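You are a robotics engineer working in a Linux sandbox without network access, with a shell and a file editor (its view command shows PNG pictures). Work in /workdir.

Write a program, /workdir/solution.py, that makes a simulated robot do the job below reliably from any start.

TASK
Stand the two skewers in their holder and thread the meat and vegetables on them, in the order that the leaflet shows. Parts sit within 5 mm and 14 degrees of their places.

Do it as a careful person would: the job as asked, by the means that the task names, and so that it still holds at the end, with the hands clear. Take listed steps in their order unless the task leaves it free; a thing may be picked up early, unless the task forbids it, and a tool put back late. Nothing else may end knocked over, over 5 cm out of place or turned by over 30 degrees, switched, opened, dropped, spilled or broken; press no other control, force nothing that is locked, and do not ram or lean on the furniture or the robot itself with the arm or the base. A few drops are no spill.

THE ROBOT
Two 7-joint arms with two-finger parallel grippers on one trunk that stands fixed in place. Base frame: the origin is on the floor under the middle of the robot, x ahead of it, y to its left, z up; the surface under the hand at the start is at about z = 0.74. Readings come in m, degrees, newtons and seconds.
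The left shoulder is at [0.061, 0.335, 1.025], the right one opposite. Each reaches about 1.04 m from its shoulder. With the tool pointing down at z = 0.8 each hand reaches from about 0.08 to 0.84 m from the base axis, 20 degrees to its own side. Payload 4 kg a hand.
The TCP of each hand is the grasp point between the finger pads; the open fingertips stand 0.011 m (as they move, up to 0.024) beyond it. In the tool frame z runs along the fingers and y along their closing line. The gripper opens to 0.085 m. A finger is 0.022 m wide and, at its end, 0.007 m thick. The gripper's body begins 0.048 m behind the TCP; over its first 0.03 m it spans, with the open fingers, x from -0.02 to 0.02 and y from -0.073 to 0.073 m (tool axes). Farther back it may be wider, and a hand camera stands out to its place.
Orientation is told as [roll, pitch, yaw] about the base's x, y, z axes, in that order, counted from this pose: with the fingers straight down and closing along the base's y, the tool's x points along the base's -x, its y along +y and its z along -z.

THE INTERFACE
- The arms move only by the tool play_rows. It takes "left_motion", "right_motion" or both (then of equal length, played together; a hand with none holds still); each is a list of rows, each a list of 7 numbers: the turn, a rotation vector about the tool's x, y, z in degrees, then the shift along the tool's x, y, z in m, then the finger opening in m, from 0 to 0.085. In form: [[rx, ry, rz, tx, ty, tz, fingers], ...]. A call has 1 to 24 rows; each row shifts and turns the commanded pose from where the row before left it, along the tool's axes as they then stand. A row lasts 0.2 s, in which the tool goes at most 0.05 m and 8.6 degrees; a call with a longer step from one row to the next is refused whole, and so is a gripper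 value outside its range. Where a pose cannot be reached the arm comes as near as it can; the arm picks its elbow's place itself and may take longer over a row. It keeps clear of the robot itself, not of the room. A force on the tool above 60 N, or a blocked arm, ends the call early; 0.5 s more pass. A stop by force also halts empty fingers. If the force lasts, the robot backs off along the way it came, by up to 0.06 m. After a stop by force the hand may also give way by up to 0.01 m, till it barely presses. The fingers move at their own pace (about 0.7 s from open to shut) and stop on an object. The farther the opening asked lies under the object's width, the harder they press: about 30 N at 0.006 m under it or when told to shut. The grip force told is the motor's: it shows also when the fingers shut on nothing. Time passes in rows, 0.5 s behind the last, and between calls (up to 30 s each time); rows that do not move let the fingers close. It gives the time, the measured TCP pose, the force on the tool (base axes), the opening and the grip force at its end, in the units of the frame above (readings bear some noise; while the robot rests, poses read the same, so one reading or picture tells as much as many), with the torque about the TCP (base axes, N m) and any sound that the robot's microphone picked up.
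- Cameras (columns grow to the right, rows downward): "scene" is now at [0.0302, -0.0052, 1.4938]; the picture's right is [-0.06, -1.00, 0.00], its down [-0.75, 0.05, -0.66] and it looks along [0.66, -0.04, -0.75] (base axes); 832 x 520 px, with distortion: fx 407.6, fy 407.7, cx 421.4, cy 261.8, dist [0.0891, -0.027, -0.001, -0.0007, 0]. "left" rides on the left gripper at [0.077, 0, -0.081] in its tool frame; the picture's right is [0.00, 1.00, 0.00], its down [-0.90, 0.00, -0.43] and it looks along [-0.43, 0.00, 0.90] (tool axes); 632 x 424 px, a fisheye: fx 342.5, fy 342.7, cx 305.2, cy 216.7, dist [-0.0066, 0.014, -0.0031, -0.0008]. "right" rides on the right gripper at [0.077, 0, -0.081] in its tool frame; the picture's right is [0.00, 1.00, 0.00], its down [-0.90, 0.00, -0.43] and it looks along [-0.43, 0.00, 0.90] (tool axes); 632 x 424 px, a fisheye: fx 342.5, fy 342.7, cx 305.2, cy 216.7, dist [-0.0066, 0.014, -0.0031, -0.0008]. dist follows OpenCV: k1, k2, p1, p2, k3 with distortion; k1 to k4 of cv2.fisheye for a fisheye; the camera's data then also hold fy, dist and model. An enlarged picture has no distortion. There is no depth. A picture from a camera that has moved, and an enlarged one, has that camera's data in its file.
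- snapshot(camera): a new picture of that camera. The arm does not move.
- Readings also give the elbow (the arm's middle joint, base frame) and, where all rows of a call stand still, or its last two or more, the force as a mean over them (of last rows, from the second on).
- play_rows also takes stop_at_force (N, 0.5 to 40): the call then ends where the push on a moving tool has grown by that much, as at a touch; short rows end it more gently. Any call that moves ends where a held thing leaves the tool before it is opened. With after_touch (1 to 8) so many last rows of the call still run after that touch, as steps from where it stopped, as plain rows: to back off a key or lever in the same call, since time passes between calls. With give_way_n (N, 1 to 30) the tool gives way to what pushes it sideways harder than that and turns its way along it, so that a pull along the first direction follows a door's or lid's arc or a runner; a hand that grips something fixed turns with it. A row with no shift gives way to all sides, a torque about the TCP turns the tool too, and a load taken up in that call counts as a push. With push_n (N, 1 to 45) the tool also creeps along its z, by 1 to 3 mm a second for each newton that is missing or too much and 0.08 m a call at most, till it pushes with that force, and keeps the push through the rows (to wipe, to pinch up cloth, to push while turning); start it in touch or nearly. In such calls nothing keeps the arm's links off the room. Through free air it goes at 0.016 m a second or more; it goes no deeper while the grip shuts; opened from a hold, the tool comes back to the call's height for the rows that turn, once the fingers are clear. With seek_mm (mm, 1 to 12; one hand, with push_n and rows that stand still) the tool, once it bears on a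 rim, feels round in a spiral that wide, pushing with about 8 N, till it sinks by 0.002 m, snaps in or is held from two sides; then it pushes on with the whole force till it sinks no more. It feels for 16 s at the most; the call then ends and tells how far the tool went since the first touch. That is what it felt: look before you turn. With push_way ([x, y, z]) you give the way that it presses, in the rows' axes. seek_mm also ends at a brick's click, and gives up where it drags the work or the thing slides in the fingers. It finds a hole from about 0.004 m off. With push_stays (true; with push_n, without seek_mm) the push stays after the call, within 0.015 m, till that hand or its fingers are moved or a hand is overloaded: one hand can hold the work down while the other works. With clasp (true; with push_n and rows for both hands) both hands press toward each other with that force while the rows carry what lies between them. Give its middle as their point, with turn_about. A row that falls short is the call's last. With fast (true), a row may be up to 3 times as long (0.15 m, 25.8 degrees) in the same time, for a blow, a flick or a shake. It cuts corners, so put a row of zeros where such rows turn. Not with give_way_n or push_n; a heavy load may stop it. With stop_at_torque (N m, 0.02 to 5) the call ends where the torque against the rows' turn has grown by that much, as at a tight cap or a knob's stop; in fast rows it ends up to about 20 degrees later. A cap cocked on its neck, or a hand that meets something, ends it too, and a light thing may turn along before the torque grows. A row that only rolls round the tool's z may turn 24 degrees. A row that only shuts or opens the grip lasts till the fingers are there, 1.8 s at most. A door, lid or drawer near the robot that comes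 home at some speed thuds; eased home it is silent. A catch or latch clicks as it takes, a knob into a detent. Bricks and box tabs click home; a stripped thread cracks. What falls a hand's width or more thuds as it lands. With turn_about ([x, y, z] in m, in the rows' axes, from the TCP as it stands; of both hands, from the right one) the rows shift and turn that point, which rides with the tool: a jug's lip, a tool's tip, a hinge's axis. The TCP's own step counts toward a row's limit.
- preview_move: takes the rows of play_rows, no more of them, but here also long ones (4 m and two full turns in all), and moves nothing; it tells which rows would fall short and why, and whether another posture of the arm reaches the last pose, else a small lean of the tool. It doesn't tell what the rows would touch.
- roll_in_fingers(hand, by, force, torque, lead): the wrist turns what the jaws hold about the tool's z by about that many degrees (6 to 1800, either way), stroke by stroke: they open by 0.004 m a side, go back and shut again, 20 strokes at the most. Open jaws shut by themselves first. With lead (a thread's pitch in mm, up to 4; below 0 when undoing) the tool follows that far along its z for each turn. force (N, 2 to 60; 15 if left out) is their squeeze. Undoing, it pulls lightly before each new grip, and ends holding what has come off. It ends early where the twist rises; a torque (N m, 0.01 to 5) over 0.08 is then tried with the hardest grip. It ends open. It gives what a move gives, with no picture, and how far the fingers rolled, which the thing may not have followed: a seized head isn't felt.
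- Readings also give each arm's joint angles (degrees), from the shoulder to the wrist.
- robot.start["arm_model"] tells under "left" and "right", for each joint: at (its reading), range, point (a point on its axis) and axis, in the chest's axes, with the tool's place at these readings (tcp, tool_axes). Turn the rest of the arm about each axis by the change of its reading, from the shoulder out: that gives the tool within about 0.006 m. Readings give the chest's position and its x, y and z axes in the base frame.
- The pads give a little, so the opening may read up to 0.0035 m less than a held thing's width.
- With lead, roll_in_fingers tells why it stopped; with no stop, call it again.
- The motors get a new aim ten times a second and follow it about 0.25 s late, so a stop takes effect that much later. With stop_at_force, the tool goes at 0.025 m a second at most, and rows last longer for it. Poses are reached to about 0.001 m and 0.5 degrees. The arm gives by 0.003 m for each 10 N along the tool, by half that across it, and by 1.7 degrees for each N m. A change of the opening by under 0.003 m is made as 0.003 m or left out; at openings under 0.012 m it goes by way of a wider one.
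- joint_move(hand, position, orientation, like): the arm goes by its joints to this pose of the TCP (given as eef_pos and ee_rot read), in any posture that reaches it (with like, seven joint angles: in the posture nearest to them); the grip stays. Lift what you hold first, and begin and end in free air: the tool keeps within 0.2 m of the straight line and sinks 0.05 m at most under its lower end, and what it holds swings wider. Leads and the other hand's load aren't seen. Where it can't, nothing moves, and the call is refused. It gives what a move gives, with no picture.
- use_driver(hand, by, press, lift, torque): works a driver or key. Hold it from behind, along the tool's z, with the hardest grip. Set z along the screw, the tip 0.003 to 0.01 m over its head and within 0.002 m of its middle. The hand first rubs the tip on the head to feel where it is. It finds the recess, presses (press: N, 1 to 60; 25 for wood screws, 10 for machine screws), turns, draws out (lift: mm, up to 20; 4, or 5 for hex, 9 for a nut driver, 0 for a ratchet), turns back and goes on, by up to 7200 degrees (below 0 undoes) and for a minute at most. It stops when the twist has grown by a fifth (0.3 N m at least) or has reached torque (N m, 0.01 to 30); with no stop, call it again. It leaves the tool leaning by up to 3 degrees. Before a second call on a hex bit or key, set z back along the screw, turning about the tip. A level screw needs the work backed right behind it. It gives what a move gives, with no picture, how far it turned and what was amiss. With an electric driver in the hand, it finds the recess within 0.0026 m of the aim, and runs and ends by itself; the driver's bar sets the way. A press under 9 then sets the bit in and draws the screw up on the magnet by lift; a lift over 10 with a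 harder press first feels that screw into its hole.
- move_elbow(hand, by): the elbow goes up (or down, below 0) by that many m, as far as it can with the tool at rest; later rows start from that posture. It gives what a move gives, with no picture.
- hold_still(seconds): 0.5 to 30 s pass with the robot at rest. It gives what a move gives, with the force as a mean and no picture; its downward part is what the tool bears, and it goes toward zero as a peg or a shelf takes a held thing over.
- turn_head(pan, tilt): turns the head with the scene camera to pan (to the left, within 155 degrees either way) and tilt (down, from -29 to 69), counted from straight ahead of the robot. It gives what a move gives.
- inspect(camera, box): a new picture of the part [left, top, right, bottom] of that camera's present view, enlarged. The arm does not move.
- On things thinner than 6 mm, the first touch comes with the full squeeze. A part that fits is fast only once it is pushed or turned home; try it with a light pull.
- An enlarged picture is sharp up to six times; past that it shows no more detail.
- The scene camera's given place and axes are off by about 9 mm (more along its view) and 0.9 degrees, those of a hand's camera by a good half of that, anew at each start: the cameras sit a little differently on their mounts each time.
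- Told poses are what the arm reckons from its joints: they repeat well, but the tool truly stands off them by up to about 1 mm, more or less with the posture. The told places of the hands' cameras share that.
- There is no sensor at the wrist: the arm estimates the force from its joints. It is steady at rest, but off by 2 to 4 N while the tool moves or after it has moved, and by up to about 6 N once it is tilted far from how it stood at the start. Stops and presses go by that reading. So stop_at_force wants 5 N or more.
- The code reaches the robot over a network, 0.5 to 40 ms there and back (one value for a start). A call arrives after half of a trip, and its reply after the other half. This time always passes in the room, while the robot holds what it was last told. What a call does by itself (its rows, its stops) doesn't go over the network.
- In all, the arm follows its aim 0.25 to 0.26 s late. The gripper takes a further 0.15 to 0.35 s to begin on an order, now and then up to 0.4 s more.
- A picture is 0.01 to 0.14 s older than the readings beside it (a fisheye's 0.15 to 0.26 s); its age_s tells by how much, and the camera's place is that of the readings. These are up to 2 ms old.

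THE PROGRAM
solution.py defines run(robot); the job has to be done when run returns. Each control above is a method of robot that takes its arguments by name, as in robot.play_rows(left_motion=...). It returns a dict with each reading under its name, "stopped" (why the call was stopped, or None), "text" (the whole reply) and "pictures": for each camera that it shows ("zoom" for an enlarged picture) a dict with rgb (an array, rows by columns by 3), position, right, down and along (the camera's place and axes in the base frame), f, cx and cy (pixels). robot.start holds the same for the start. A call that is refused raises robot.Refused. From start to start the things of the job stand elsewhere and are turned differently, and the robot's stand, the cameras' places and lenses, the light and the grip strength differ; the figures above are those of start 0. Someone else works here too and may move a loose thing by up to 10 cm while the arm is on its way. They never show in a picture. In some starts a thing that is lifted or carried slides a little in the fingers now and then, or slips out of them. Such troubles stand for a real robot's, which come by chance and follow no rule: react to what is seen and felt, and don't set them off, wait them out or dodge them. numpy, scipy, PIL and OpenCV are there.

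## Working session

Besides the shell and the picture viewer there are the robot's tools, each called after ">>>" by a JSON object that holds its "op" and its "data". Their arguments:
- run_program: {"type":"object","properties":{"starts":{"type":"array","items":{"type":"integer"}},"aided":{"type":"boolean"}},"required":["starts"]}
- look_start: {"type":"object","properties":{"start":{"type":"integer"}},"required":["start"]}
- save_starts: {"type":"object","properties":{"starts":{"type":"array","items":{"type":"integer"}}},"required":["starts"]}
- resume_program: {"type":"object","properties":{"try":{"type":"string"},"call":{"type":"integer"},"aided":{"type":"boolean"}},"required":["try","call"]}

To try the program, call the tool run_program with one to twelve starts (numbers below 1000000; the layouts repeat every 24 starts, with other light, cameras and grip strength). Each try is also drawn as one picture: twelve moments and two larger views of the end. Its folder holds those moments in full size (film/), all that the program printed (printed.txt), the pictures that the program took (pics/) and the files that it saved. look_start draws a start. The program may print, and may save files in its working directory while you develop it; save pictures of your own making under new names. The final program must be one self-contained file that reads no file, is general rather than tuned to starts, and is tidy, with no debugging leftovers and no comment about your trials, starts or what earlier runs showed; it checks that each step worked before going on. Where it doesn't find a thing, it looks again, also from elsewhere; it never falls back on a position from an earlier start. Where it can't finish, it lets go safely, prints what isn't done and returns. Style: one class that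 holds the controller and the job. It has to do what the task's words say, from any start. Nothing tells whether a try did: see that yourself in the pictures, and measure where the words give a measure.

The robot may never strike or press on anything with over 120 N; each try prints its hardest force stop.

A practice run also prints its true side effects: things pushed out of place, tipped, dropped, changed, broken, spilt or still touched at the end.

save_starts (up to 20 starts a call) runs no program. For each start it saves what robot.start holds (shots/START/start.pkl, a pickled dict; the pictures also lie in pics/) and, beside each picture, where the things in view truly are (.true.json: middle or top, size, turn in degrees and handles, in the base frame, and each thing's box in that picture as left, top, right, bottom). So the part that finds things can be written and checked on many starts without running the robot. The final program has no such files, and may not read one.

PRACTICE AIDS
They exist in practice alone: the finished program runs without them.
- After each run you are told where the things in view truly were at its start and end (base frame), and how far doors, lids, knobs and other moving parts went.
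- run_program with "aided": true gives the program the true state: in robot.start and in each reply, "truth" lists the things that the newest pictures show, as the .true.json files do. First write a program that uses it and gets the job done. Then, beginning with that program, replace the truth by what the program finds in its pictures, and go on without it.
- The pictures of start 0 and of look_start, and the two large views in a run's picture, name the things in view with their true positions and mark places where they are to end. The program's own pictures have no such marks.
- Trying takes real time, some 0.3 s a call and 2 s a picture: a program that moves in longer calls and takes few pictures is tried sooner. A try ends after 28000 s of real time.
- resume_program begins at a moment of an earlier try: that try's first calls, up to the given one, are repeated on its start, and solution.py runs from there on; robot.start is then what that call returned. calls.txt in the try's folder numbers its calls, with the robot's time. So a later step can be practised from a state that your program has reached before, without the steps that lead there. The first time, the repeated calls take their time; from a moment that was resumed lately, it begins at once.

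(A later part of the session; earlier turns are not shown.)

View /workdir/v/a.png

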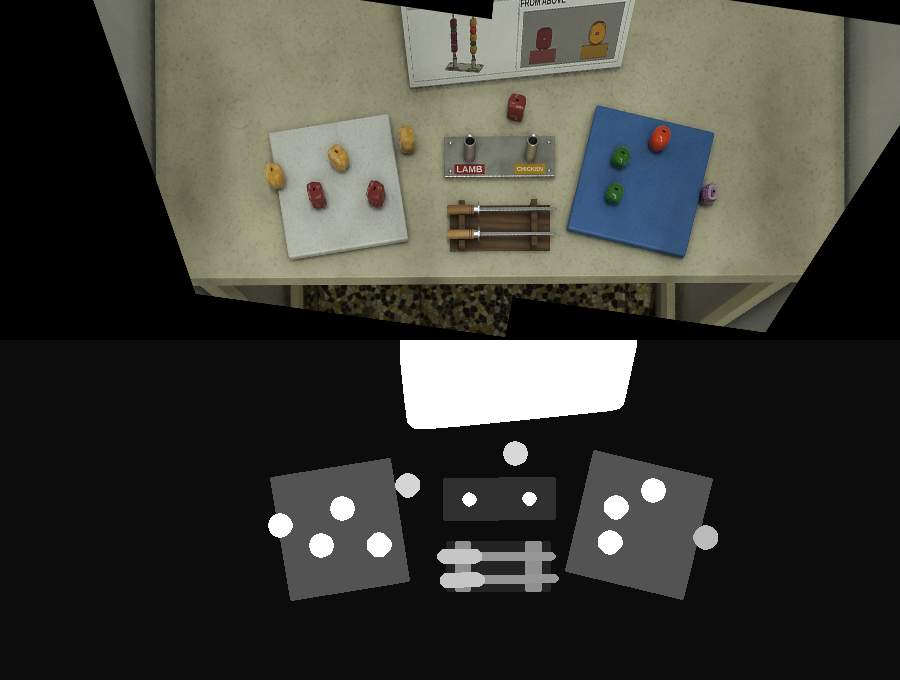

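```bash
cd /workdir && wc -l src/core.py && sed -n 1,420p src/core.py
```

```text
1598 src/core.py
"""Stands the two skewers in their holder and threads the food on them, layer by layer.

Lengths are in metres and angles in degrees. A pose is [x, y, z, yaw, roll, tilt]: at yaw 180 the
hand's camera faces away from the robot, and a positive tilt leans the fingers to the camera's side.
"""
from itertools import islice, product
from types import SimpleNamespace

import cv2
import numpy as np
from scipy.optimize import least_squares
from scipy.signal import fftconvolve
from scipy.spatial.transform import Rotation

# The leaflet's order, from the guard up. Each hand serves the skewer on its own side.
RECIPE = {'left': ('lamb', 'onion', 'lamb', 'pepper', 'lamb'),
          'right': ('chicken', 'pepper', 'chicken', 'tomato', 'chicken')}
SIDE = {'left': 1, 'right': -1}
OTHER = {'left': 'right', 'right': 'left'}

# Food: half sizes (along the slot, across it, along the hole) and the roundness of the outline.
FOOD = {'lamb': (np.array([.0170, .0148, .0140]), 1.26),
        'chicken': (np.array([.0175, .0152, .0135]), 1.37),
        'pepper': (np.array([.0154, .0161, .0100]), 1.55),
        'onion': (np.array([.0163, .0152, .0090]), 1.40),
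        'tomato': (np.array([.0170, .0170, .0145]), 1.70)}
SLOT = np.array([.00345, .00166])

# Colours as stretches of log chroma round white: direction, least and greatest strength.
COLOURS = {'plain': (0, 0, .02), 'table': (-76, .11, .17), 'blue': (134, .4, .8),
           'rest': (-45, .28, .36), 'handle': (-56, .40, .55), 'chicken': (-66, .42, 1.),
           'yellow': (-76, .8, 1.5), 'lamb': (-2, .35, 1.3), 'tomato': (-29, .85, 1.5),
           'pepper': (-129, .35, 1.4), 'onion': (43, .17, 1.2)}
SHADED = {'lamb': 'rest', 'tomato': 'lamb', 'chicken': 'handle'}
WHITE_FROM_TABLE = np.array([-.03, .12])
UNSEEN = 255

# Heights, and sizes of the holder and the skewers.
TABLE = .74
REST, PLATE, BOARD, BARS, RIM = TABLE + .004, TABLE + .006, TABLE + .012, TABLE + .022, TABLE + .041
SOCKET_OFFSET = .06
HANDLE, HANDLE_RADIUS, GUARD, GRIP_AT, LENGTH = .052, .007, .061, .085, .214
BLADE_WIDE, BLADE_THIN = .006, .0025
TIP = PLATE + LENGTH
WALL = .71

# The robot.
SHOULDER = {hand: np.array([.061, .335 * side, 1.025]) for hand, side in SIDE.items()}
UPPER_ARM, FOREARM, WRIST = .42, .314, .3095
CAMERA_PLACE = np.array([.0775, 0, -.081])
CAMERA_LEAN = 25.5
STRAIGHT = np.array([0., 15, 0, 105, 0, 0, 0])
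ELBOW_PLAY = .07
OPEN = .085
PAD = .011
PINCH = 5.5
THREAD_TILT = 60
HOVER = .045

# The left hand's poses for calibrating: x and y from the holder, height, yaw from straight ahead, tilt.
TOUR = ((-.1, .12, .14, 40, 22), (-.14, .06, .16, 0, 5), (-.14, .08, .14, -55, 20), (-.05, .12, .12, -100, 50),
        (-.16, .1, .15, -120, 0), (-.16, .12, .16, -160, -10))

# The map of the table.
CELL = .002
MAP_ORIGIN = np.array([.36, -.9])
MAP = np.stack(np.meshgrid(np.arange(340), np.arange(900), indexing='ij'), -1) * CELL + MAP_ORIGIN

UP = np.array([0., 0, 1])
DOWN_AXES = np.diag([-1., 1, -1])


def unit(vector):
    return vector / np.linalg.norm(vector)


def spin(axis, degrees):
    return cv2.Rodrigues(np.radians(degrees) * np.asarray(axis, float))[0]


def bearing(vector):
    return np.degrees(np.arctan2(vector[1], vector[0]))


def angle(a, b):
    return np.degrees(np.arccos(np.clip(unit(a) @ unit(b), -1, 1)))


def near_turn(degrees, centre):
    return centre + (degrees - centre + 180) % 360 - 180


def axes(pose):
    """The tool's axes at a pose, as columns."""
    return spin(UP, pose[3]) @ spin((1, 0, 0), pose[4]) @ spin((0, 1, 0), pose[5]) @ DOWN_AXES


def make_pose(position, tool_axes, near_yaw):
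    yaw, roll, tilt = Rotation.from_matrix(tool_axes @ DOWN_AXES).as_euler('ZXY', degrees=True)
    return np.r_[position, near_turn(yaw, near_yaw), roll, tilt]


def shifted(pose, shift):
    return np.r_[pose[:3] + shift, pose[3:]]


def subdivide(way, length, degrees):
    poses = [way[0]]
    for a, b in zip(way, way[1:]):
        count = int(max(np.linalg.norm((b - a)[:3]) / length, np.linalg.norm((b - a)[3:]) / degrees)) + 1
        poses += list(np.linspace(a, b, count + 1)[1:])
    return poses


def fingertip(width):
    """How far the fingertips stand beyond the TCP at an opening."""
    return np.sqrt(.05715 ** 2 - (width / 2 - .005) ** 2) - .0324


def lattice(low, high, spacing):
    lines = [np.linspace(a, b, int(np.ceil((b - a) / spacing)) + 1) for a, b in zip(low, high)]
    return np.stack(np.meshgrid(*lines), -1).reshape(-1, len(lines))


def gripper(opening, closed=None):
    """Points all over the hand, in the tool's frame, as it shuts from one opening to another."""
    inner, outer = (closed or opening) / 2, opening / 2
    tip = fingertip(2 * inner)
    half = np.vstack([lattice((-PAD, inner, tip - .012), (PAD, outer + .008, tip), .0045),
                      lattice((-PAD, inner, tip - .04), (PAD, outer + .014, tip - .018), .0075),
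                      lattice((-.019, inner, tip - .052), (.019, outer + .026, tip - .04), .013),
                      lattice((-.02, 0, -.08), (.02, .063 + outer / 4, -.04), .02),
                      lattice((-.038, 0, -.14), (.038, .04, -.08), .026),
                      lattice((-.053, 0, -.125), (-.053, .02, -.085), .02),
                      lattice((.066, 0, -.115), (.098, .016, -.073), .022),
                      lattice((.035, 0, -.17), (.088, .048, -.135), .027),
                      lattice((-.05, 0, -.36), (.05, .05, -.17), .034)])
    return np.vstack([half, half * (1, -1, 1)])


def extent(kind, directions):
    """How far a piece reaches from its middle along directions given in its own frame."""
    half, power = FOOD[kind]
    return (np.abs(directions * half) ** power).sum(-1) ** (1 / power)


def crossing(origins, directions):
    """The point nearest to several rays."""
    across = [np.eye(3) - np.outer(d, d) for d in directions]
    return np.linalg.solve(sum(across), sum(a @ o for a, o in zip(across, origins)))


def project(view, points):
    local = (np.asarray(points) - view.place) @ view.axes
    x, y, z = np.moveaxis(local, -1, 0)
    if view.model == 'fisheye':
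        radius = np.hypot(x, y) + 1e-12
        off = np.arctan2(radius, z)
        gain = off * np.polyval([*view.dist[::-1], 1], off ** 2) / radius
        x, y = x * gain, y * gain
    else:
        x, y = x / np.maximum(z, 1e-6), y / np.maximum(z, 1e-6)
        if view.model:
            k1, k2, p1, p2, k3 = view.dist
            r2 = np.minimum(x * x + y * y, 2.5)
            gain = np.polyval([k3, k2, k1, 1], r2)
            x, y = (x * gain + 2 * p1 * x * y + p2 * (r2 + 2 * x * x),
                    y * gain + 2 * p2 * x * y + p1 * (r2 + 2 * y * y))
    return np.stack([x, y], -1) * view.focal + view.centre


def ray(view, pixel):
    """The line of sight through a pixel of an enlarged picture."""
    return view.axes @ unit(np.r_[(pixel - view.centre) / view.focal, 1])


def at_height(origin, direction, z):
    return origin + direction * (z - origin[2]) / direction[2]


def lifted(xy, z):
    return np.concatenate([xy, np.full(xy.shape[:-1] + (1,), z)], -1)


def sample(view, image, points, smooth=True, outside=0):
    """What a picture shows at a grid of points."""
    pixels = project(view, points).astype(np.float32)
    mode = cv2.INTER_LINEAR if smooth else cv2.INTER_NEAREST
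    return cv2.remap(image, pixels[..., 0], pixels[..., 1], mode, borderValue=outside)


def chroma(rgb):
    logs = np.log(rgb + np.float32(4))
    return logs[..., (0, 2)] - logs[..., 1:2]


def classify(rgb, white):
    tint = chroma(cv2.GaussianBlur(rgb.astype(np.float32), (0, 0), 1.2)) - white.astype(np.float32)
    tint = tint[..., 0] + 1j * tint[..., 1]
    distances = []
    for direction, least, most in COLOURS.values():
        along = tint * np.complex64(np.exp(-1j * np.radians(direction)))
        distances.append(np.abs(along - along.real.clip(least, most)))
    return np.argmin(distances, 0).astype(np.uint8)


def coloured(classes, *names):
    return np.isin(classes, [list(COLOURS).index(name) for name in names]).astype(np.uint8)


def disc(radius):
    size = 2 * max(1, round(radius)) + 1
    return cv2.getStructuringElement(cv2.MORPH_ELLIPSE, (size, size))


def opened(mask, radius):
    return cv2.morphologyEx(mask, cv2.MORPH_OPEN, disc(radius))


def closed(mask, radius):
    return cv2.morphologyEx(mask, cv2.MORPH_CLOSE, disc(radius))


def blobs(mask):
    """Outlines of a mask's regions, the largest first."""
    found = cv2.findContours(mask, cv2.RETR_EXTERNAL, cv2.CHAIN_APPROX_NONE)[0]
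    return sorted((outline[:, 0] for outline in found), key=cv2.contourArea, reverse=True)


def filled(shape, outline):
    return cv2.fillConvexPoly(np.zeros(shape, np.uint8), cv2.convexHull(np.int32(np.round(outline))), 1)


def cells(xy):
    """Column and row of places on the map."""
    return ((np.asarray(xy)[..., :2] - MAP_ORIGIN) / CELL)[..., ::-1]


def places(column_row):
    return np.asarray(column_row)[..., ::-1] * CELL + MAP_ORIGIN


def lookup(chart, points):
    index = np.rint(cells(points)).astype(int)
    return chart[index[..., 1].clip(0, chart.shape[0] - 1), index[..., 0].clip(0, chart.shape[1] - 1)]


def footprint(points, radius=0):
    """The map's cells within a radius of the hull of some places."""
    ring = radius * np.array([(np.cos(a), np.sin(a)) for a in np.arange(16) * np.pi / 8])
    corners = np.atleast_2d(points)[:, None, :2] + ring
    return filled(MAP.shape[:2], cells(corners.reshape(-1, 2))) > 0


def clearance(heights, pose, body):
    points = pose[:3] + body @ axes(pose).T
    return (points[:, 2] - lookup(heights, points)).min()


def tangents(view, outline, count, within=None):
    """Outward normals of planes through the camera that touch an outline, where it isn't cut off."""
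    turns = np.arange(count) * 2 * np.pi / count
    directions = np.c_[np.cos(turns), np.sin(turns)]
    reach = (outline - view.centre) / view.focal @ directions.T
    normals = np.c_[directions, -reach.max(0) - .5 / view.focal[0]]
    normals = normals / np.linalg.norm(normals, axis=1)[:, None] @ view.axes.T
    if within is None:
        return normals
    touch = outline[reach.argmax(0)]
    return normals[cv2.erode(within, disc(3), borderValue=0)[touch[:, 1], touch[:, 0]] > 0]


def gaps(planes, point):
    """Signed distances of a point from planes given as pairs of a camera's place and normals."""
    return np.concatenate([normals @ (point - place) for place, normals in planes])


def stripe(view, start, end, widths, span):
    """Looks for a thin bar near a line; gives its strength and the point at its middle."""
    middle = (start + end) / 2
    across = unit(np.cross(end - start, middle - view.place))
    step = .0001
    offsets = np.arange(-span - .005, span + .005, step)
    points = np.linspace(start, end, 40)[:, None] + offsets[:, None] * across
    strip = np.log(sample(view, view.rgb, points) + np.float32(8))
    edges = np.linalg.norm(np.gradient(cv2.GaussianBlur(strip, (0, 0), 2.2, sigmaY=2), axis=1), axis=2)
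    best = (0, middle)
    for width in widths:
        count = round(width / step)
        scores = np.sqrt(np.sqrt(edges[:, count:] * edges[:, :-count])).mean(0)
        centres = (offsets[count:] + offsets[:-count]) / 2
        scores[np.abs(centres) > span] = 0
        if scores.max() ** 2 / step / 1000 > best[0]:
            best = (scores.max() ** 2 / step / 1000, middle + centres[scores.argmax()] * across)
    return best


class Cook:
    """The robot's controller and the job. A step that fails raises RuntimeError and is tried anew."""

    def __init__(self, robot):
        self.robot = robot
        self.now = robot.start
        self.arms = robot.start['arm_model']
        self.chest = np.array(robot.start['chest position'])
        self.lenses = dict(robot.start['pictures'])
        leaning = spin((0, 1, 0), -CAMERA_LEAN) @ spin(UP, 90)
        self.mounts = {'left': (CAMERA_PLACE, leaning), 'right': (CAMERA_PLACE, leaning),
                       'scene': (np.zeros(3), np.eye(3))}
        self.whites = {}
        self.opening = {hand: OPEN for hand in SIDE}
        self.yaw = {hand: 180 - side * self.joints(hand)[6] for hand, side in SIDE.items()}
        self.parked = {}
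        self.raised = {hand: STRAIGHT for hand in SIDE}
        self.holder = None
        self.sockets = {}
        self.occupied = set()
        self.standing = set()
        self.unchecked = set()
        self.blades = {}
        self.threaded = {hand: [] for hand in SIDE}
        self.held = {}
        self.ground = np.full(MAP.shape[:2], TABLE, np.float32)
        self.pieces = []
        self.laid = {}
        self.skewers = []
        self.failures = 0
        self.random = np.random.default_rng(0)

    # ---- Arms ----------------------------------------------------------------------------------

    def joints(self, hand):
        return np.array(self.now[hand + '_joint angles'], float)

    def pose(self, hand):
        turned = Rotation.from_euler('xyz', self.now[hand + '_ee_rot'], degrees=True).as_matrix()
        return make_pose(self.now[hand + '_eef_pos'], turned @ DOWN_AXES, self.yaw[hand])

    @staticmethod
    def easy_yaw(hand, position):
        """The yaw at which the wrist is untwisted."""
        return 180 + bearing(position - SHOULDER[hand])

    def kinematics(self, hand, joints):
        """The TCP, the tool's axes, the Jacobian and the elbow at some joint angles."""
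        arm = self.arms[hand]
        turned, moved, lines = np.eye(3), self.chest, []
        for axis, point, change in zip(arm['axis'], arm['point'], joints - arm['at']):
            axis, point = turned @ axis, turned @ point + moved
            lines.append((axis, point))
            turn = spin(axis, change)
            turned, moved = turn @ turned, turn @ (moved - point) + point
        tcp = turned @ arm['tcp'] + moved
        directions, points = np.array(lines).transpose(1, 0, 2)
        jacobian = np.vstack([np.cross(directions, tcp - points).T, directions.T])
        return tcp, turned @ np.transpose(arm['tool_axes']), jacobian, points[3]

    @staticmethod
    def top_elbow(hand, wrist):
        """Where the elbow is when it is as high as it can be."""
        distance = min(np.linalg.norm(wrist - SHOULDER[hand]), UPPER_ARM + FOREARM - .001)
        along = unit(wrist - SHOULDER[hand])
        foot = (UPPER_ARM ** 2 - FOREARM ** 2 + distance ** 2) / (2 * distance)
        return SHOULDER[hand] + along * foot + unit(UP - along * along[2]) * np.sqrt(UPPER_ARM ** 2 - foot ** 2)

    def off_walls(self, point, margin):
        return self.holder is None or abs(point[1] - self.holder[1]) < WALL - margin

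    def comfortable(self, hand, pose):
        """A quick test of whether the arm is likely to reach a pose."""
        fingers = axes(pose)[:, 2]
        wrist = pose[:3] - WRIST * fingers
        return (.31 < np.linalg.norm(wrist - SHOULDER[hand]) < .715 and self.off_walls(wrist, .14)
                and abs(pose[3] - self.easy_yaw(hand, wrist)) < 160
                and angle(wrist - self.top_elbow(hand, wrist), fingers) < 108)

    def rehearse(self, hand, joints, way, raising=False):
        """Follows a way with the least joint motion, as the arm does, if need be raising the elbow at
        each of its poses. Gives the steps with their joint angles, or None if a joint comes near its
        stop or the arm near a wall or the parked other arm."""
        low, high = np.transpose(self.arms[hand]['range']) + [[6, 6, 6, 15, 6, 6, 6], [-6] * 7]
        other = self.parking(OTHER[hand])
        other_wrist = other[:3] - WRIST * axes(other)[:, 2]
        other_arm = np.vstack([np.linspace(other[:3], other_wrist, 5),
                               np.linspace(other_wrist, self.top_elbow(OTHER[hand], other_wrist), 5)])
        chances = [(way[0], True)] * 20 if raising and np.abs(joints - self.raised[hand]).max() > 1 else []
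        for a, b in zip(way, way[1:]):
            chances += [(pose, False) for pose in subdivide([a, b], .042, 7)[1:]] + [(b, True)] * 20 * raising
        elbow = self.kinematics(hand, joints)[3]
        steps = [SimpleNamespace(pose=way[0], joints=joints, elbow=elbow, swung=False)]
        for pose, may_swing in chances:
            wrist, before = pose[:3] - WRIST * axes(pose)[:, 2], elbow
            rise = self.top_elbow(hand, wrist) - elbow
            if may_swing and not (np.linalg.norm(rise) > .058 if steps[-1].swung
                                  else np.linalg.norm(rise) > ELBOW_PLAY and abs(joints[5]) > 6):
                continue
            for aim, swing in (((steps[-1].pose + pose) / 2, may_swing), (pose, False), (pose, False)):
                tcp, tool_axes, jacobian, elbow = self.kinematics(hand, joints)
                inverse = np.linalg.solve(jacobian @ jacobian.T + 1e-5 * np.eye(6), jacobian).T
                error = np.r_[aim[:3] - tcp, cv2.Rodrigues(axes(aim) @ tool_axes.T)[0][:, 0]]
                joints = joints + np.degrees(inverse @ error)
                if swing:
                    gain = np.r_[np.cross(jacobian[3:, :3].T, elbow - SHOULDER[hand]) @ rise, np.zeros(4)]
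                    joints = joints + 8 * unit(gain - inverse @ jacobian @ gain)
            own = np.array([pose[:3], (pose[:3] + wrist) / 2, wrist, elbow])
            outward = (elbow[1] - before[1]) * SIDE[hand] > .001
            if (np.linalg.norm(error[:3]) > .004 or (joints < low).any() or (joints > high).any()
                    or elbow[2] < 1 or (outward and not self.off_walls(elbow, .11))
                    or (self.holder is not None
                        and np.linalg.norm(own[:, None] - other_arm, axis=2).min() < .15)):
                return None
            if may_swing and steps[-1].swung:
                steps.pop()
            steps.append(SimpleNamespace(pose=pose, joints=joints, elbow=elbow, swung=may_swing))
        return steps

    def ways(self, hand, start, goal, detours):
        """Ways between two poses: straight, over what is in between, then with detours."""
        def at(pose, z):
            return shifted(pose, UP * max(0, z - pose[2]))
```

```bash
cd /workdir && sed -n 420,820p src/core.py
```

```text
            return shifted(pose, UP * max(0, z - pose[2]))

        yield [start, goal]
        for z in (.86, .94, 1.02):
            if z > goal[2]:
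                yield [start, at(goal, z), goal]
            if z > start[2]:
                yield [start, at(start, z), goal]
            if z > max(start[2], goal[2]):
                yield [start, at(start, z), at(goal, z), goal]
        random = np.random.default_rng(0)
        for count in range(detours):
            z = (.9, 1.03)[count % 2]
            via = at((start + goal) / 2, z) + random.normal(0, (.04, .06, .01, 30, 0, 0))
            via[[0, 5]] = min(via[0], .64), random.uniform(0, 65)
            yield [start, at(start, z), via, at(goal, z), goal] if count % 4 > 1 else [start, via, goal]

    def route(self, hand, goal, body, then=(), after=None, detours=4):
        """A free way to a pose from which the arm can go on through some further poses, or None.
        It starts where the arm is, or else where another route ends."""
        start, joints = (after.end, after.joints) if after else (self.pose(hand), self.joints(hand))
        heights = self.heights(after and after.taken)
        least = min(.01, clearance(heights, start, body) - .001)
        for way in self.ways(hand, start, goal, detours) if clearance(heights, goal, body) > .01 else ():
            if any(clearance(heights, pose, body) < (least if np.linalg.norm((pose - start)[:3]) < .07 else .01)
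                   for pose in subdivide(way, .015, 5)):
                continue
            for raising in (False, True):
                steps = self.rehearse(hand, joints, subdivide(way, .3, 40) if raising else way, raising)
                rest = steps and self.rehearse(hand, steps[-1].joints, [goal, *then])
                if rest:
                    return SimpleNamespace(steps=steps[1:], joints=rest[-1].joints, end=rest[-1].pose, taken=None)
        return None

    def move(self, hand, way, touch=None, step=.045):
        """Plays a way. With a touch force it ends at a touch, and tells whether it did."""
        poses = subdivide([self.pose(hand), *way], step, 7.5)
        opening = self.opening[hand]
        rows = [[*Rotation.from_matrix(axes(a).T @ axes(b)).as_rotvec(degrees=True),
                 *((b - a)[:3] @ axes(a)), opening] for a, b in zip(poses, poses[1:])]
        rows += [[0, 0, 0, 0, 0, 0, opening]] * 2
        for first in range(0, len(rows), 24):
            self.play(hand, rows[first:first + 24], **({'stop_at_force': touch} if touch else {}))
            self.yaw[hand] = poses[min(first + 12, len(poses) - 1)][3]
            self.yaw[hand] = self.pose(hand)[3]
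            stopped = self.now['stopped']
            short = stopped or 'out of reach' in self.now['text']
            if hand in self.held and 'left the tool' in (stopped or ''):
                self.fingers(hand, opening)
            if hand in self.held and not self.holding(hand):
                del self.held[hand]
                raise RuntimeError('what the %s hand carried slipped out' % hand)
            if stopped and touch:
                return True
            if short:
                raise RuntimeError('the %s arm fell short: %s' % (hand, stopped or 'out of reach'))
        return False

    def play(self, hand, rows, **options):
        self.now = self.robot.play_rows(**{hand + '_motion': np.array(rows, float).tolist()}, **options)

    def settle(self, hand, goal):
        for _ in range(3):
            error = goal - self.pose(hand)
            if np.abs(error[:2]).max() < .00035 and abs(error[2]) < .001 and np.abs(error[3:]).max() < .6:
                break
            self.move(hand, [goal])

    def body(self, hand, opening=None):
        points = gripper(self.opening[hand] if opening is None else opening)
        return np.vstack([points, self.held[hand].points]) if hand in self.held else points

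    def follow(self, hand, steps):
        """Plays rehearsed steps and tells whether the arm kept to them. The stages are short near a
        wall, and where the wrist is nearly straight and the elbow hard to foresee."""
        stage = []
        for step, following in zip(steps, steps[1:] + [None]):
            if step.swung:
                self.raise_elbow(hand)
            else:
                stage.append(step.pose)
                if following and not following.swung and (
                        len(stage) < 2 or (abs(following.joints[5]) > 20 and self.off_walls(following.elbow, .14))):
                    continue
                self.move(hand, stage)
                stage = []
            elbow = self.kinematics(hand, self.joints(hand))[3]
            astray = elbow - step.elbow
            if (np.linalg.norm(astray) > .025 or np.abs(step.joints - self.joints(hand)).max() > 15
                    or (astray[1] * SIDE[hand] > .005 and not self.off_walls(elbow, .115))):
                return False
        return True

    def travel(self, hand, goal, then=(), detours=40):
        """Goes to a pose by a free way, planning anew where the arm strays; tells whether it got there."""
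        for _ in range(15):
            route = self.route(hand, goal, self.body(hand), then, detours=detours)
            if not route or self.follow(hand, route.steps):
                return bool(route)
        return False

    def go(self, hand, goal, opening=None, then=()):
        """Sets the fingers, if an opening is given, and goes to a pose."""
        if opening is not None and abs(opening - self.opening[hand]) > .0005:
            self.fingers(hand, opening)
        if not self.travel(hand, goal, then):
            self.untwist(hand)
            if not self.travel(hand, goal, then):
                raise RuntimeError('the %s arm has no free way' % hand)

    def raise_elbow(self, hand):
        pose = self.pose(hand)
        top = self.top_elbow(hand, pose[:3] - WRIST * axes(pose)[:, 2])
        elbow = np.array(self.now[hand + '_elbow'])
        if np.linalg.norm(top - elbow) > ELBOW_PLAY:
            self.now = self.robot.move_elbow(hand=hand, by=float(top[2] - elbow[2]))
        self.raised[hand] = self.joints(hand)

    def parking(self, hand):
        """A pose high up on the hand's own side, out of the scene camera's sight of the table."""
        y = .32 * SIDE[hand] if self.holder is None else self.holder[1] + .43 * SIDE[hand]
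        return np.array([.67, y, 1.05, 180, 0, 22])

    def park(self, hand):
        """Takes a hand to its parking pose, with the wrist untwisted and the elbow up."""
        def twisted(joints):
            return joints[5] < 0 or abs(joints[4]) > 85

        goal = self.parking(hand)
        for _ in range(3):
            if np.linalg.norm((self.pose(hand) - goal)[:3]) < .01 and not twisted(self.joints(hand)):
                break
            route = self.route(hand, goal, self.body(hand))
            if not route or twisted(route.joints):
                self.untwist(hand)
            self.go(hand, goal)
            self.raise_elbow(hand)
        self.parked[hand] = self.joints(hand)

    def untwist(self, hand):
        """Straightens the wrist high over the table, where its joints can turn back with the tool at rest."""
        tcp, tool_axes = self.kinematics(hand, STRAIGHT)[:2]
        for turn in (0, -45, 45, -90, 90, -135, 135):
            goal = make_pose(tcp, tool_axes @ spin(UP, turn), 180)
            if self.travel(hand, goal, detours=12):
                self.raise_elbow(hand)
                orientation = Rotation.from_matrix(tool_axes @ DOWN_AXES).as_euler('xyz', degrees=True)
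                self.now = self.robot.joint_move(hand=hand, position=tcp.tolist(), orientation=orientation.tolist(),
                                                 like=STRAIGHT.tolist())
                self.yaw[hand] = 180
                return

    def fingers(self, hand, opening):
        self.opening[hand] = opening
        self.play(hand, [[0, 0, 0, 0, 0, 0, opening]])

    def holding(self, hand):
        return self.now[hand + '_grip_force'] > 1.2 and self.now[hand + '_grip_width'] > .0013

    # ---- Cameras -------------------------------------------------------------------------------

    def carrier(self, camera):
        """Place and axes of what a camera rides on."""
        if camera == 'scene':
            told = self.lenses[camera]
            turned = Rotation.from_matrix(np.transpose([told['right'], told['down'], told['along']]))
            return np.array(told['position']), turned.as_matrix()
        pose = self.pose(camera)
        return pose[:3], axes(pose)

    def lens(self, camera, picture):
        view = SimpleNamespace(
            camera=camera, rgb=picture['rgb'], carrier=self.carrier(camera), classes=None,
            model=picture.get('model'), dist=np.array(picture.get('dist', ())),
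            focal=np.array([picture['f'], picture.get('fy', picture['f'])]),
            centre=np.array([picture['cx'], picture['cy']]))
        self.mount(view)
        return view

    def mount(self, view):
        (place, turned), (offset, leaning) = view.carrier, self.mounts[view.camera]
        view.place, view.axes = place + turned @ offset, turned @ leaning

    def snapshot(self, camera):
        picture = self.robot.snapshot(camera=camera)['pictures'][camera]
        self.lenses[camera] = picture
        return self.lens(camera, picture)

    def zoom(self, camera, points, margin):
        """An enlarged picture of some points and what lies within a margin of them."""
        whole = self.lens(camera, self.lenses[camera])
        around = np.atleast_2d(points)[:, None] + margin * np.vstack([whole.axes.T[:2], -whole.axes.T[:2]])
        pixels = project(whole, around.reshape(-1, 3))
        size = whole.rgb.shape[1::-1]
        low, high = np.clip(pixels.min(0), 0, size), np.clip(pixels.max(0), 0, size)
        if (high - low).min() < 12:
            raise RuntimeError('a place is out of the %s camera\'s sight' % camera)
        box = [int(value) for value in (*low, *high)]
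        return self.lens(camera, self.robot.inspect(camera=camera, box=box)['pictures']['zoom'])

    def classes(self, view):
        if view.classes is None:
            view.classes = classify(view.rgb, self.whites[view.camera])
        return view.classes

    def share(self, view, points, *colours):
        """The share of some points at which a view shows one of some colours."""
        return coloured(sample(view, self.classes(view), points[None], False), *colours).mean()

    def plan_view(self, views, z):
        """The colours that the views show on the map's cells, taken to lie at a height."""
        chart = np.full(MAP.shape[:2], UNSEEN, np.uint8)
        for view in views:
            seen = sample(view, self.classes(view), lifted(MAP, z), False, UNSEEN)
            chart = np.where(chart == UNSEEN, seen, chart)
        return chart

    def balance(self, views, bare):
        """Takes a camera's white from cells where the table is mostly bare."""
        rgb = np.vstack([sample(view, view.rgb, lifted(MAP, TABLE))[bare] for view in views])
        self.whites[views[0].camera] = np.median(chroma(rgb[rgb.max(1) > 70]), 0) + WHITE_FROM_TABLE

    def calibrate(self, views):
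        """Fits the three cameras' mounts so that their rays to the same marks meet."""
        grid = lattice(self.holder[:2] - (.25, .34), self.holder[:2] + (.14, .34), .0006)
        grid = lifted(grid.reshape(-1, len(np.unique(grid[:, 0])), 2), BOARD)
        marks = []
        for view in views:
            flat = sample(view, view.rgb, grid)
            lit = cv2.erode((flat.max(2) > 45).astype(np.uint8), disc(4))
            keys, looks = cv2.SIFT_create(2500, contrastThreshold=.01).detectAndCompute(
                cv2.cvtColor(flat, cv2.COLOR_RGB2GRAY), lit)
            small = [key.size < 12 for key in keys]
            spots = np.float32([key.pt for key in keys])[small]
            points = grid[0, 0] + np.outer(spots[:, 0], grid[0, 1] - grid[0, 0]) \
                + np.outer(spots[:, 1], grid[1, 0] - grid[0, 0])
            marks.append((points, looks[small], (points - view.place) @ view.axes))
        pairs = []
        for i, j in product(range(len(views)), repeat=2):
            if i < j and views[i].camera != 'scene':
                for best, second in cv2.BFMatcher().knnMatch(marks[i][1], marks[j][1], k=2):
                    a, b = marks[i][0][best.queryIdx], marks[j][0][best.trainIdx]
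                    if (best.distance < .75 * second.distance and np.linalg.norm(a - b) < .04
                            and angle(a - views[i].place, b - views[j].place) > 9):
                        pairs.append((i, j, unit(marks[i][2][best.queryIdx]), unit(marks[j][2][best.trainIdx])))
        if len(pairs) < 300:
            raise RuntimeError('too few marks to calibrate the cameras')
        first, second, rays, other_rays = map(np.array, zip(*pairs))
        nominal = dict(self.mounts)

        def misses(changes):
            for (camera, (offset, leaning)), change in zip(nominal.items(), changes.reshape(3, 6)):
                self.mounts[camera] = offset + change[:3] / 1000, leaning @ spin(change[3:], 1)
            for view in views:
                self.mount(view)
            place, turned = np.array([v.place for v in views]), np.array([v.axes for v in views])
            a, b = np.einsum('nij,nj->ni', turned[first], rays), np.einsum('nij,nj->ni', turned[second], other_rays)
            base = place[second] - place[first]
            lever = np.sqrt((np.cross(base, a) ** 2 + np.cross(base, b) ** 2).sum(1))
            pixels = 340 * (base * np.cross(a, b)).sum(1) / lever
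            return np.r_[pixels, changes * np.tile(np.repeat([.02, .2], 3), 3)]

        changes = np.zeros(18)
        for scale in (3, .4):
            changes = least_squares(misses, changes, loss='cauchy', f_scale=scale).x
        if np.median(np.abs(misses(changes))) > 1:
            self.mounts = nominal
            raise RuntimeError('the cameras\' pictures do not agree')

    # ---- The table -----------------------------------------------------------------------------

    def on_holder(self, points):
        """Places given in the holder's frame, whose y runs from the right socket to the left one."""
        return np.asarray(points) @ spin(UP, self.holder[2])[:2, :2].T + self.holder[:2]

    def holder_area(self, low, high):
        return footprint(self.on_holder(list(product(*zip(low, high)))))

    def find_holder(self, views):
        """Matches the plate and its two labels; gives the holder's x, y and yaw."""
        chart = self.plan_view(views, PLATE)
        layers = [coloured(chart, 'plain'), coloured(chart, 'lamb'), coloured(chart, 'yellow', 'chicken')]
        offsets = np.stack(np.meshgrid(*[np.arange(-70, 71) * CELL] * 2, indexing='ij'), -1)
        best = (0,)
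        for yaw in range(-24, 25, 3):
            x, y = np.moveaxis(offsets @ spin(UP, yaw)[:2, :2], -1, 0)
            plate = (np.abs(x) < .04) & (np.abs(y) < .11)
            border = (np.abs(x) < .055) & (np.abs(y) < .125) & ~plate
            labels = [(np.abs(x + .026) < .01) & (np.abs(y - side * SOCKET_OFFSET) < .03) for side in (1, -1)]
            shapes = [plate / plate.sum() - border / border.sum()] + [.5 * l / l.sum() for l in labels]
            score = sum(fftconvolve(layer, shape[::-1, ::-1], 'same') for layer, shape in zip(layers, shapes))
            if score.max() > best[0]:
                best = (score.max(), *MAP.reshape(-1, 2)[score.argmax()], yaw)
        if best[0] < .7:
            raise RuntimeError('the holder is not to be seen')
        return np.array(best[1:])

    def find_socket(self, views, guess):
        """Finds a socket's middle by the circles of its bore and its rim."""
        step = .0002
        offsets = np.stack(np.meshgrid(*[np.arange(-120, 121) * step] * 2, indexing='ij'), -1)
        around = (offsets[..., 0] + 1j * offsets[..., 1])[55:-55, 55:-55]
        score = 0
        for z, radius in ((RIM - .003, .0077), (RIM, .0113)):
            edges = 0
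            for view in views:
                grey = sample(view, view.rgb, lifted(guess + offsets, z)).mean(2, dtype=np.float32)
                along_x, along_y = np.gradient(cv2.GaussianBlur(np.log(grey + 8), (0, 0), 1))
                slope = (along_x + 1j * along_y) * (cv2.erode(grey, disc(4)) > 0)
                edges = edges + slope ** 2 / (np.abs(slope) ** 1.5 + 1e-4)
            ring = np.exp(-((np.abs(around) - radius) / .00025) ** 2 - 2j * np.angle(around))
            score = score + fftconvolve(edges, ring / np.abs(ring).sum(), 'valid').real
        if score.max() < 3 * score.std():
            raise RuntimeError('a socket is not to be seen')
        return guess + (np.array(np.unravel_index(score.argmax(), score.shape)) - 55) * step

    def table_views(self):
        for hand in SIDE:
            self.park(hand)
        halves = [lattice((.47, y, TABLE), (.97, y + .58, TABLE), 1) for y in self.holder[1] + np.array([0, -.58])]
        return [self.zoom('scene', corners, .015) for corners in halves]

    def prepare(self):
        """Finds the holder, then looks at it from many sides to calibrate the cameras."""
        for hand in SIDE:
            self.raise_elbow(hand)
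        for hand in SIDE:
            self.park(hand)
        view = self.snapshot('scene')
        self.balance([view], (MAP[..., 0] > .5) & (np.abs(MAP[..., 1]) < .6))
        self.holder = self.find_holder([view])
        self.now = self.robot.turn_head(pan=float(bearing(self.holder)), tilt=48.)
        self.now = self.robot.hold_still(seconds=.5)
        self.snapshot('scene')
        scene = self.table_views()
        self.balance(scene, (MAP[..., 0] > .5) & (np.abs(MAP[..., 1] - self.holder[1]) < .6))
        self.chart(scene)
        views = []
        for hand, side in SIDE.items():
            for x, y, z, yaw, tilt in TOUR:
                x, y = self.holder[:2] + (x, y * side) + self.random.normal(0, .01 * bool(self.failures), 2)
                goal = np.array([x, y, TABLE + z, 180 + yaw * side, 0, tilt])
                if self.travel(hand, goal, detours=4):
                    views.append(self.snapshot(hand))
            self.park(hand)
        if min(sum(view.camera == hand for view in views) for hand in SIDE) < 5:
            raise RuntimeError('too few views to calibrate the cameras')
        details = [self.zoom('scene', lifted(self.on_holder((-.07, y)), TABLE), .13) for y in (.15, 0, -.15)]
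        self.calibrate(views + details)
        for view in scene:
            self.mount(view)
        bare = cv2.erode(coloured(self.plan_view(scene, TABLE), 'table'), disc(8)) > 0
        for hand in SIDE:
            self.balance([view for view in views if view.camera == hand], bare & self.holder_area((-.22, -.3), (.1, .3)))
        self.holder = self.find_holder(scene)
        sockets = {hand: self.find_socket(views, self.on_holder((0, side * SOCKET_OFFSET)))
                   for hand, side in SIDE.items()}
        line = sockets['left'] - sockets['right']
        if abs(np.linalg.norm(line) - 2 * SOCKET_OFFSET) > .003:
            raise RuntimeError('the sockets were not found at their distance')
        self.holder = np.r_[sockets['right'] + line / 2, bearing(line) - 90]
        self.sockets = sockets

    def chart(self, views):
        """Draws the heights of what stays in its place: boards, rest, holder and leaflet."""
        low, high = self.plan_view(views, TABLE), self.plan_view(views, BOARD)
        bare = opened(coloured(low, 'table'), 6)
        front = MAP[np.argmax(bare.sum(1) > .6 * bare.sum(1).max()), 0, 0]
        table = footprint(places(np.vstack(blobs(bare)[:4]))) & (MAP[..., 0] > front + .015)
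        plate = self.holder_area((-.04, -.11), (.04, .11))
        free = table & ~self.holder_area((-.05, -.12), (.075, .12))
        self.ground = np.full(MAP.shape[:2], TABLE, np.float32)
        for colour in ('plain', 'blue'):
            for outline in blobs(opened(coloured(low, colour) & coloured(high, colour) & free, 7)):
                if cv2.contourArea(outline) * CELL ** 2 > .02 and places(outline)[:, 0].max() < self.holder[0] + .2:
                    self.ground[filled(low.shape, cv2.boxPoints(cv2.minAreaRect(outline))) > 0] = BOARD
        for outline in blobs(opened(closed(coloured(low, 'rest', 'handle'), 4) & free, 8))[:1]:
            corners = places(cv2.boxPoints(cv2.minAreaRect(outline)))
            long, short = sorted((corners[1] - corners[0], corners[2] - corners[1]), key=np.linalg.norm)[::-1]
            if np.linalg.norm(long) > .15:
                self.ground[footprint(corners)] = REST
                for end in (1, -1):
                    bar = [corners.mean(0) + unit(long) * end * a + short * b for a in (.057, .084) for b in (-.5, .5)]
                    self.ground[footprint(bar)] = BARS
        self.ground[plate] = PLATE
        for side in SIDE.values():
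            self.ground[footprint(self.on_holder((0, side * SOCKET_OFFSET)), .0115)] = RIM
        behind = self.holder_area((.08, -.55), (.4, .55)) & (cv2.dilate(self.ground, disc(9)) == TABLE)
        for outline in blobs(opened(closed(opened(coloured(low, 'plain') & behind, 3), 14), 7))[:1]:
            foot = places(outline)
            self.ground[footprint(np.vstack([foot, foot + (.3, 0)]), .002)] = TABLE + .275
        self.pieces, self.skewers = [], []
        return table & (self.ground < TABLE + .1)

    def find_pieces(self, views, table):
        """Adds the loose pieces that the views show to those already known."""
        z = TABLE + .02
        chart = self.plan_view(views, z)
        eye = views[0].place

        def seen_at(points):
```

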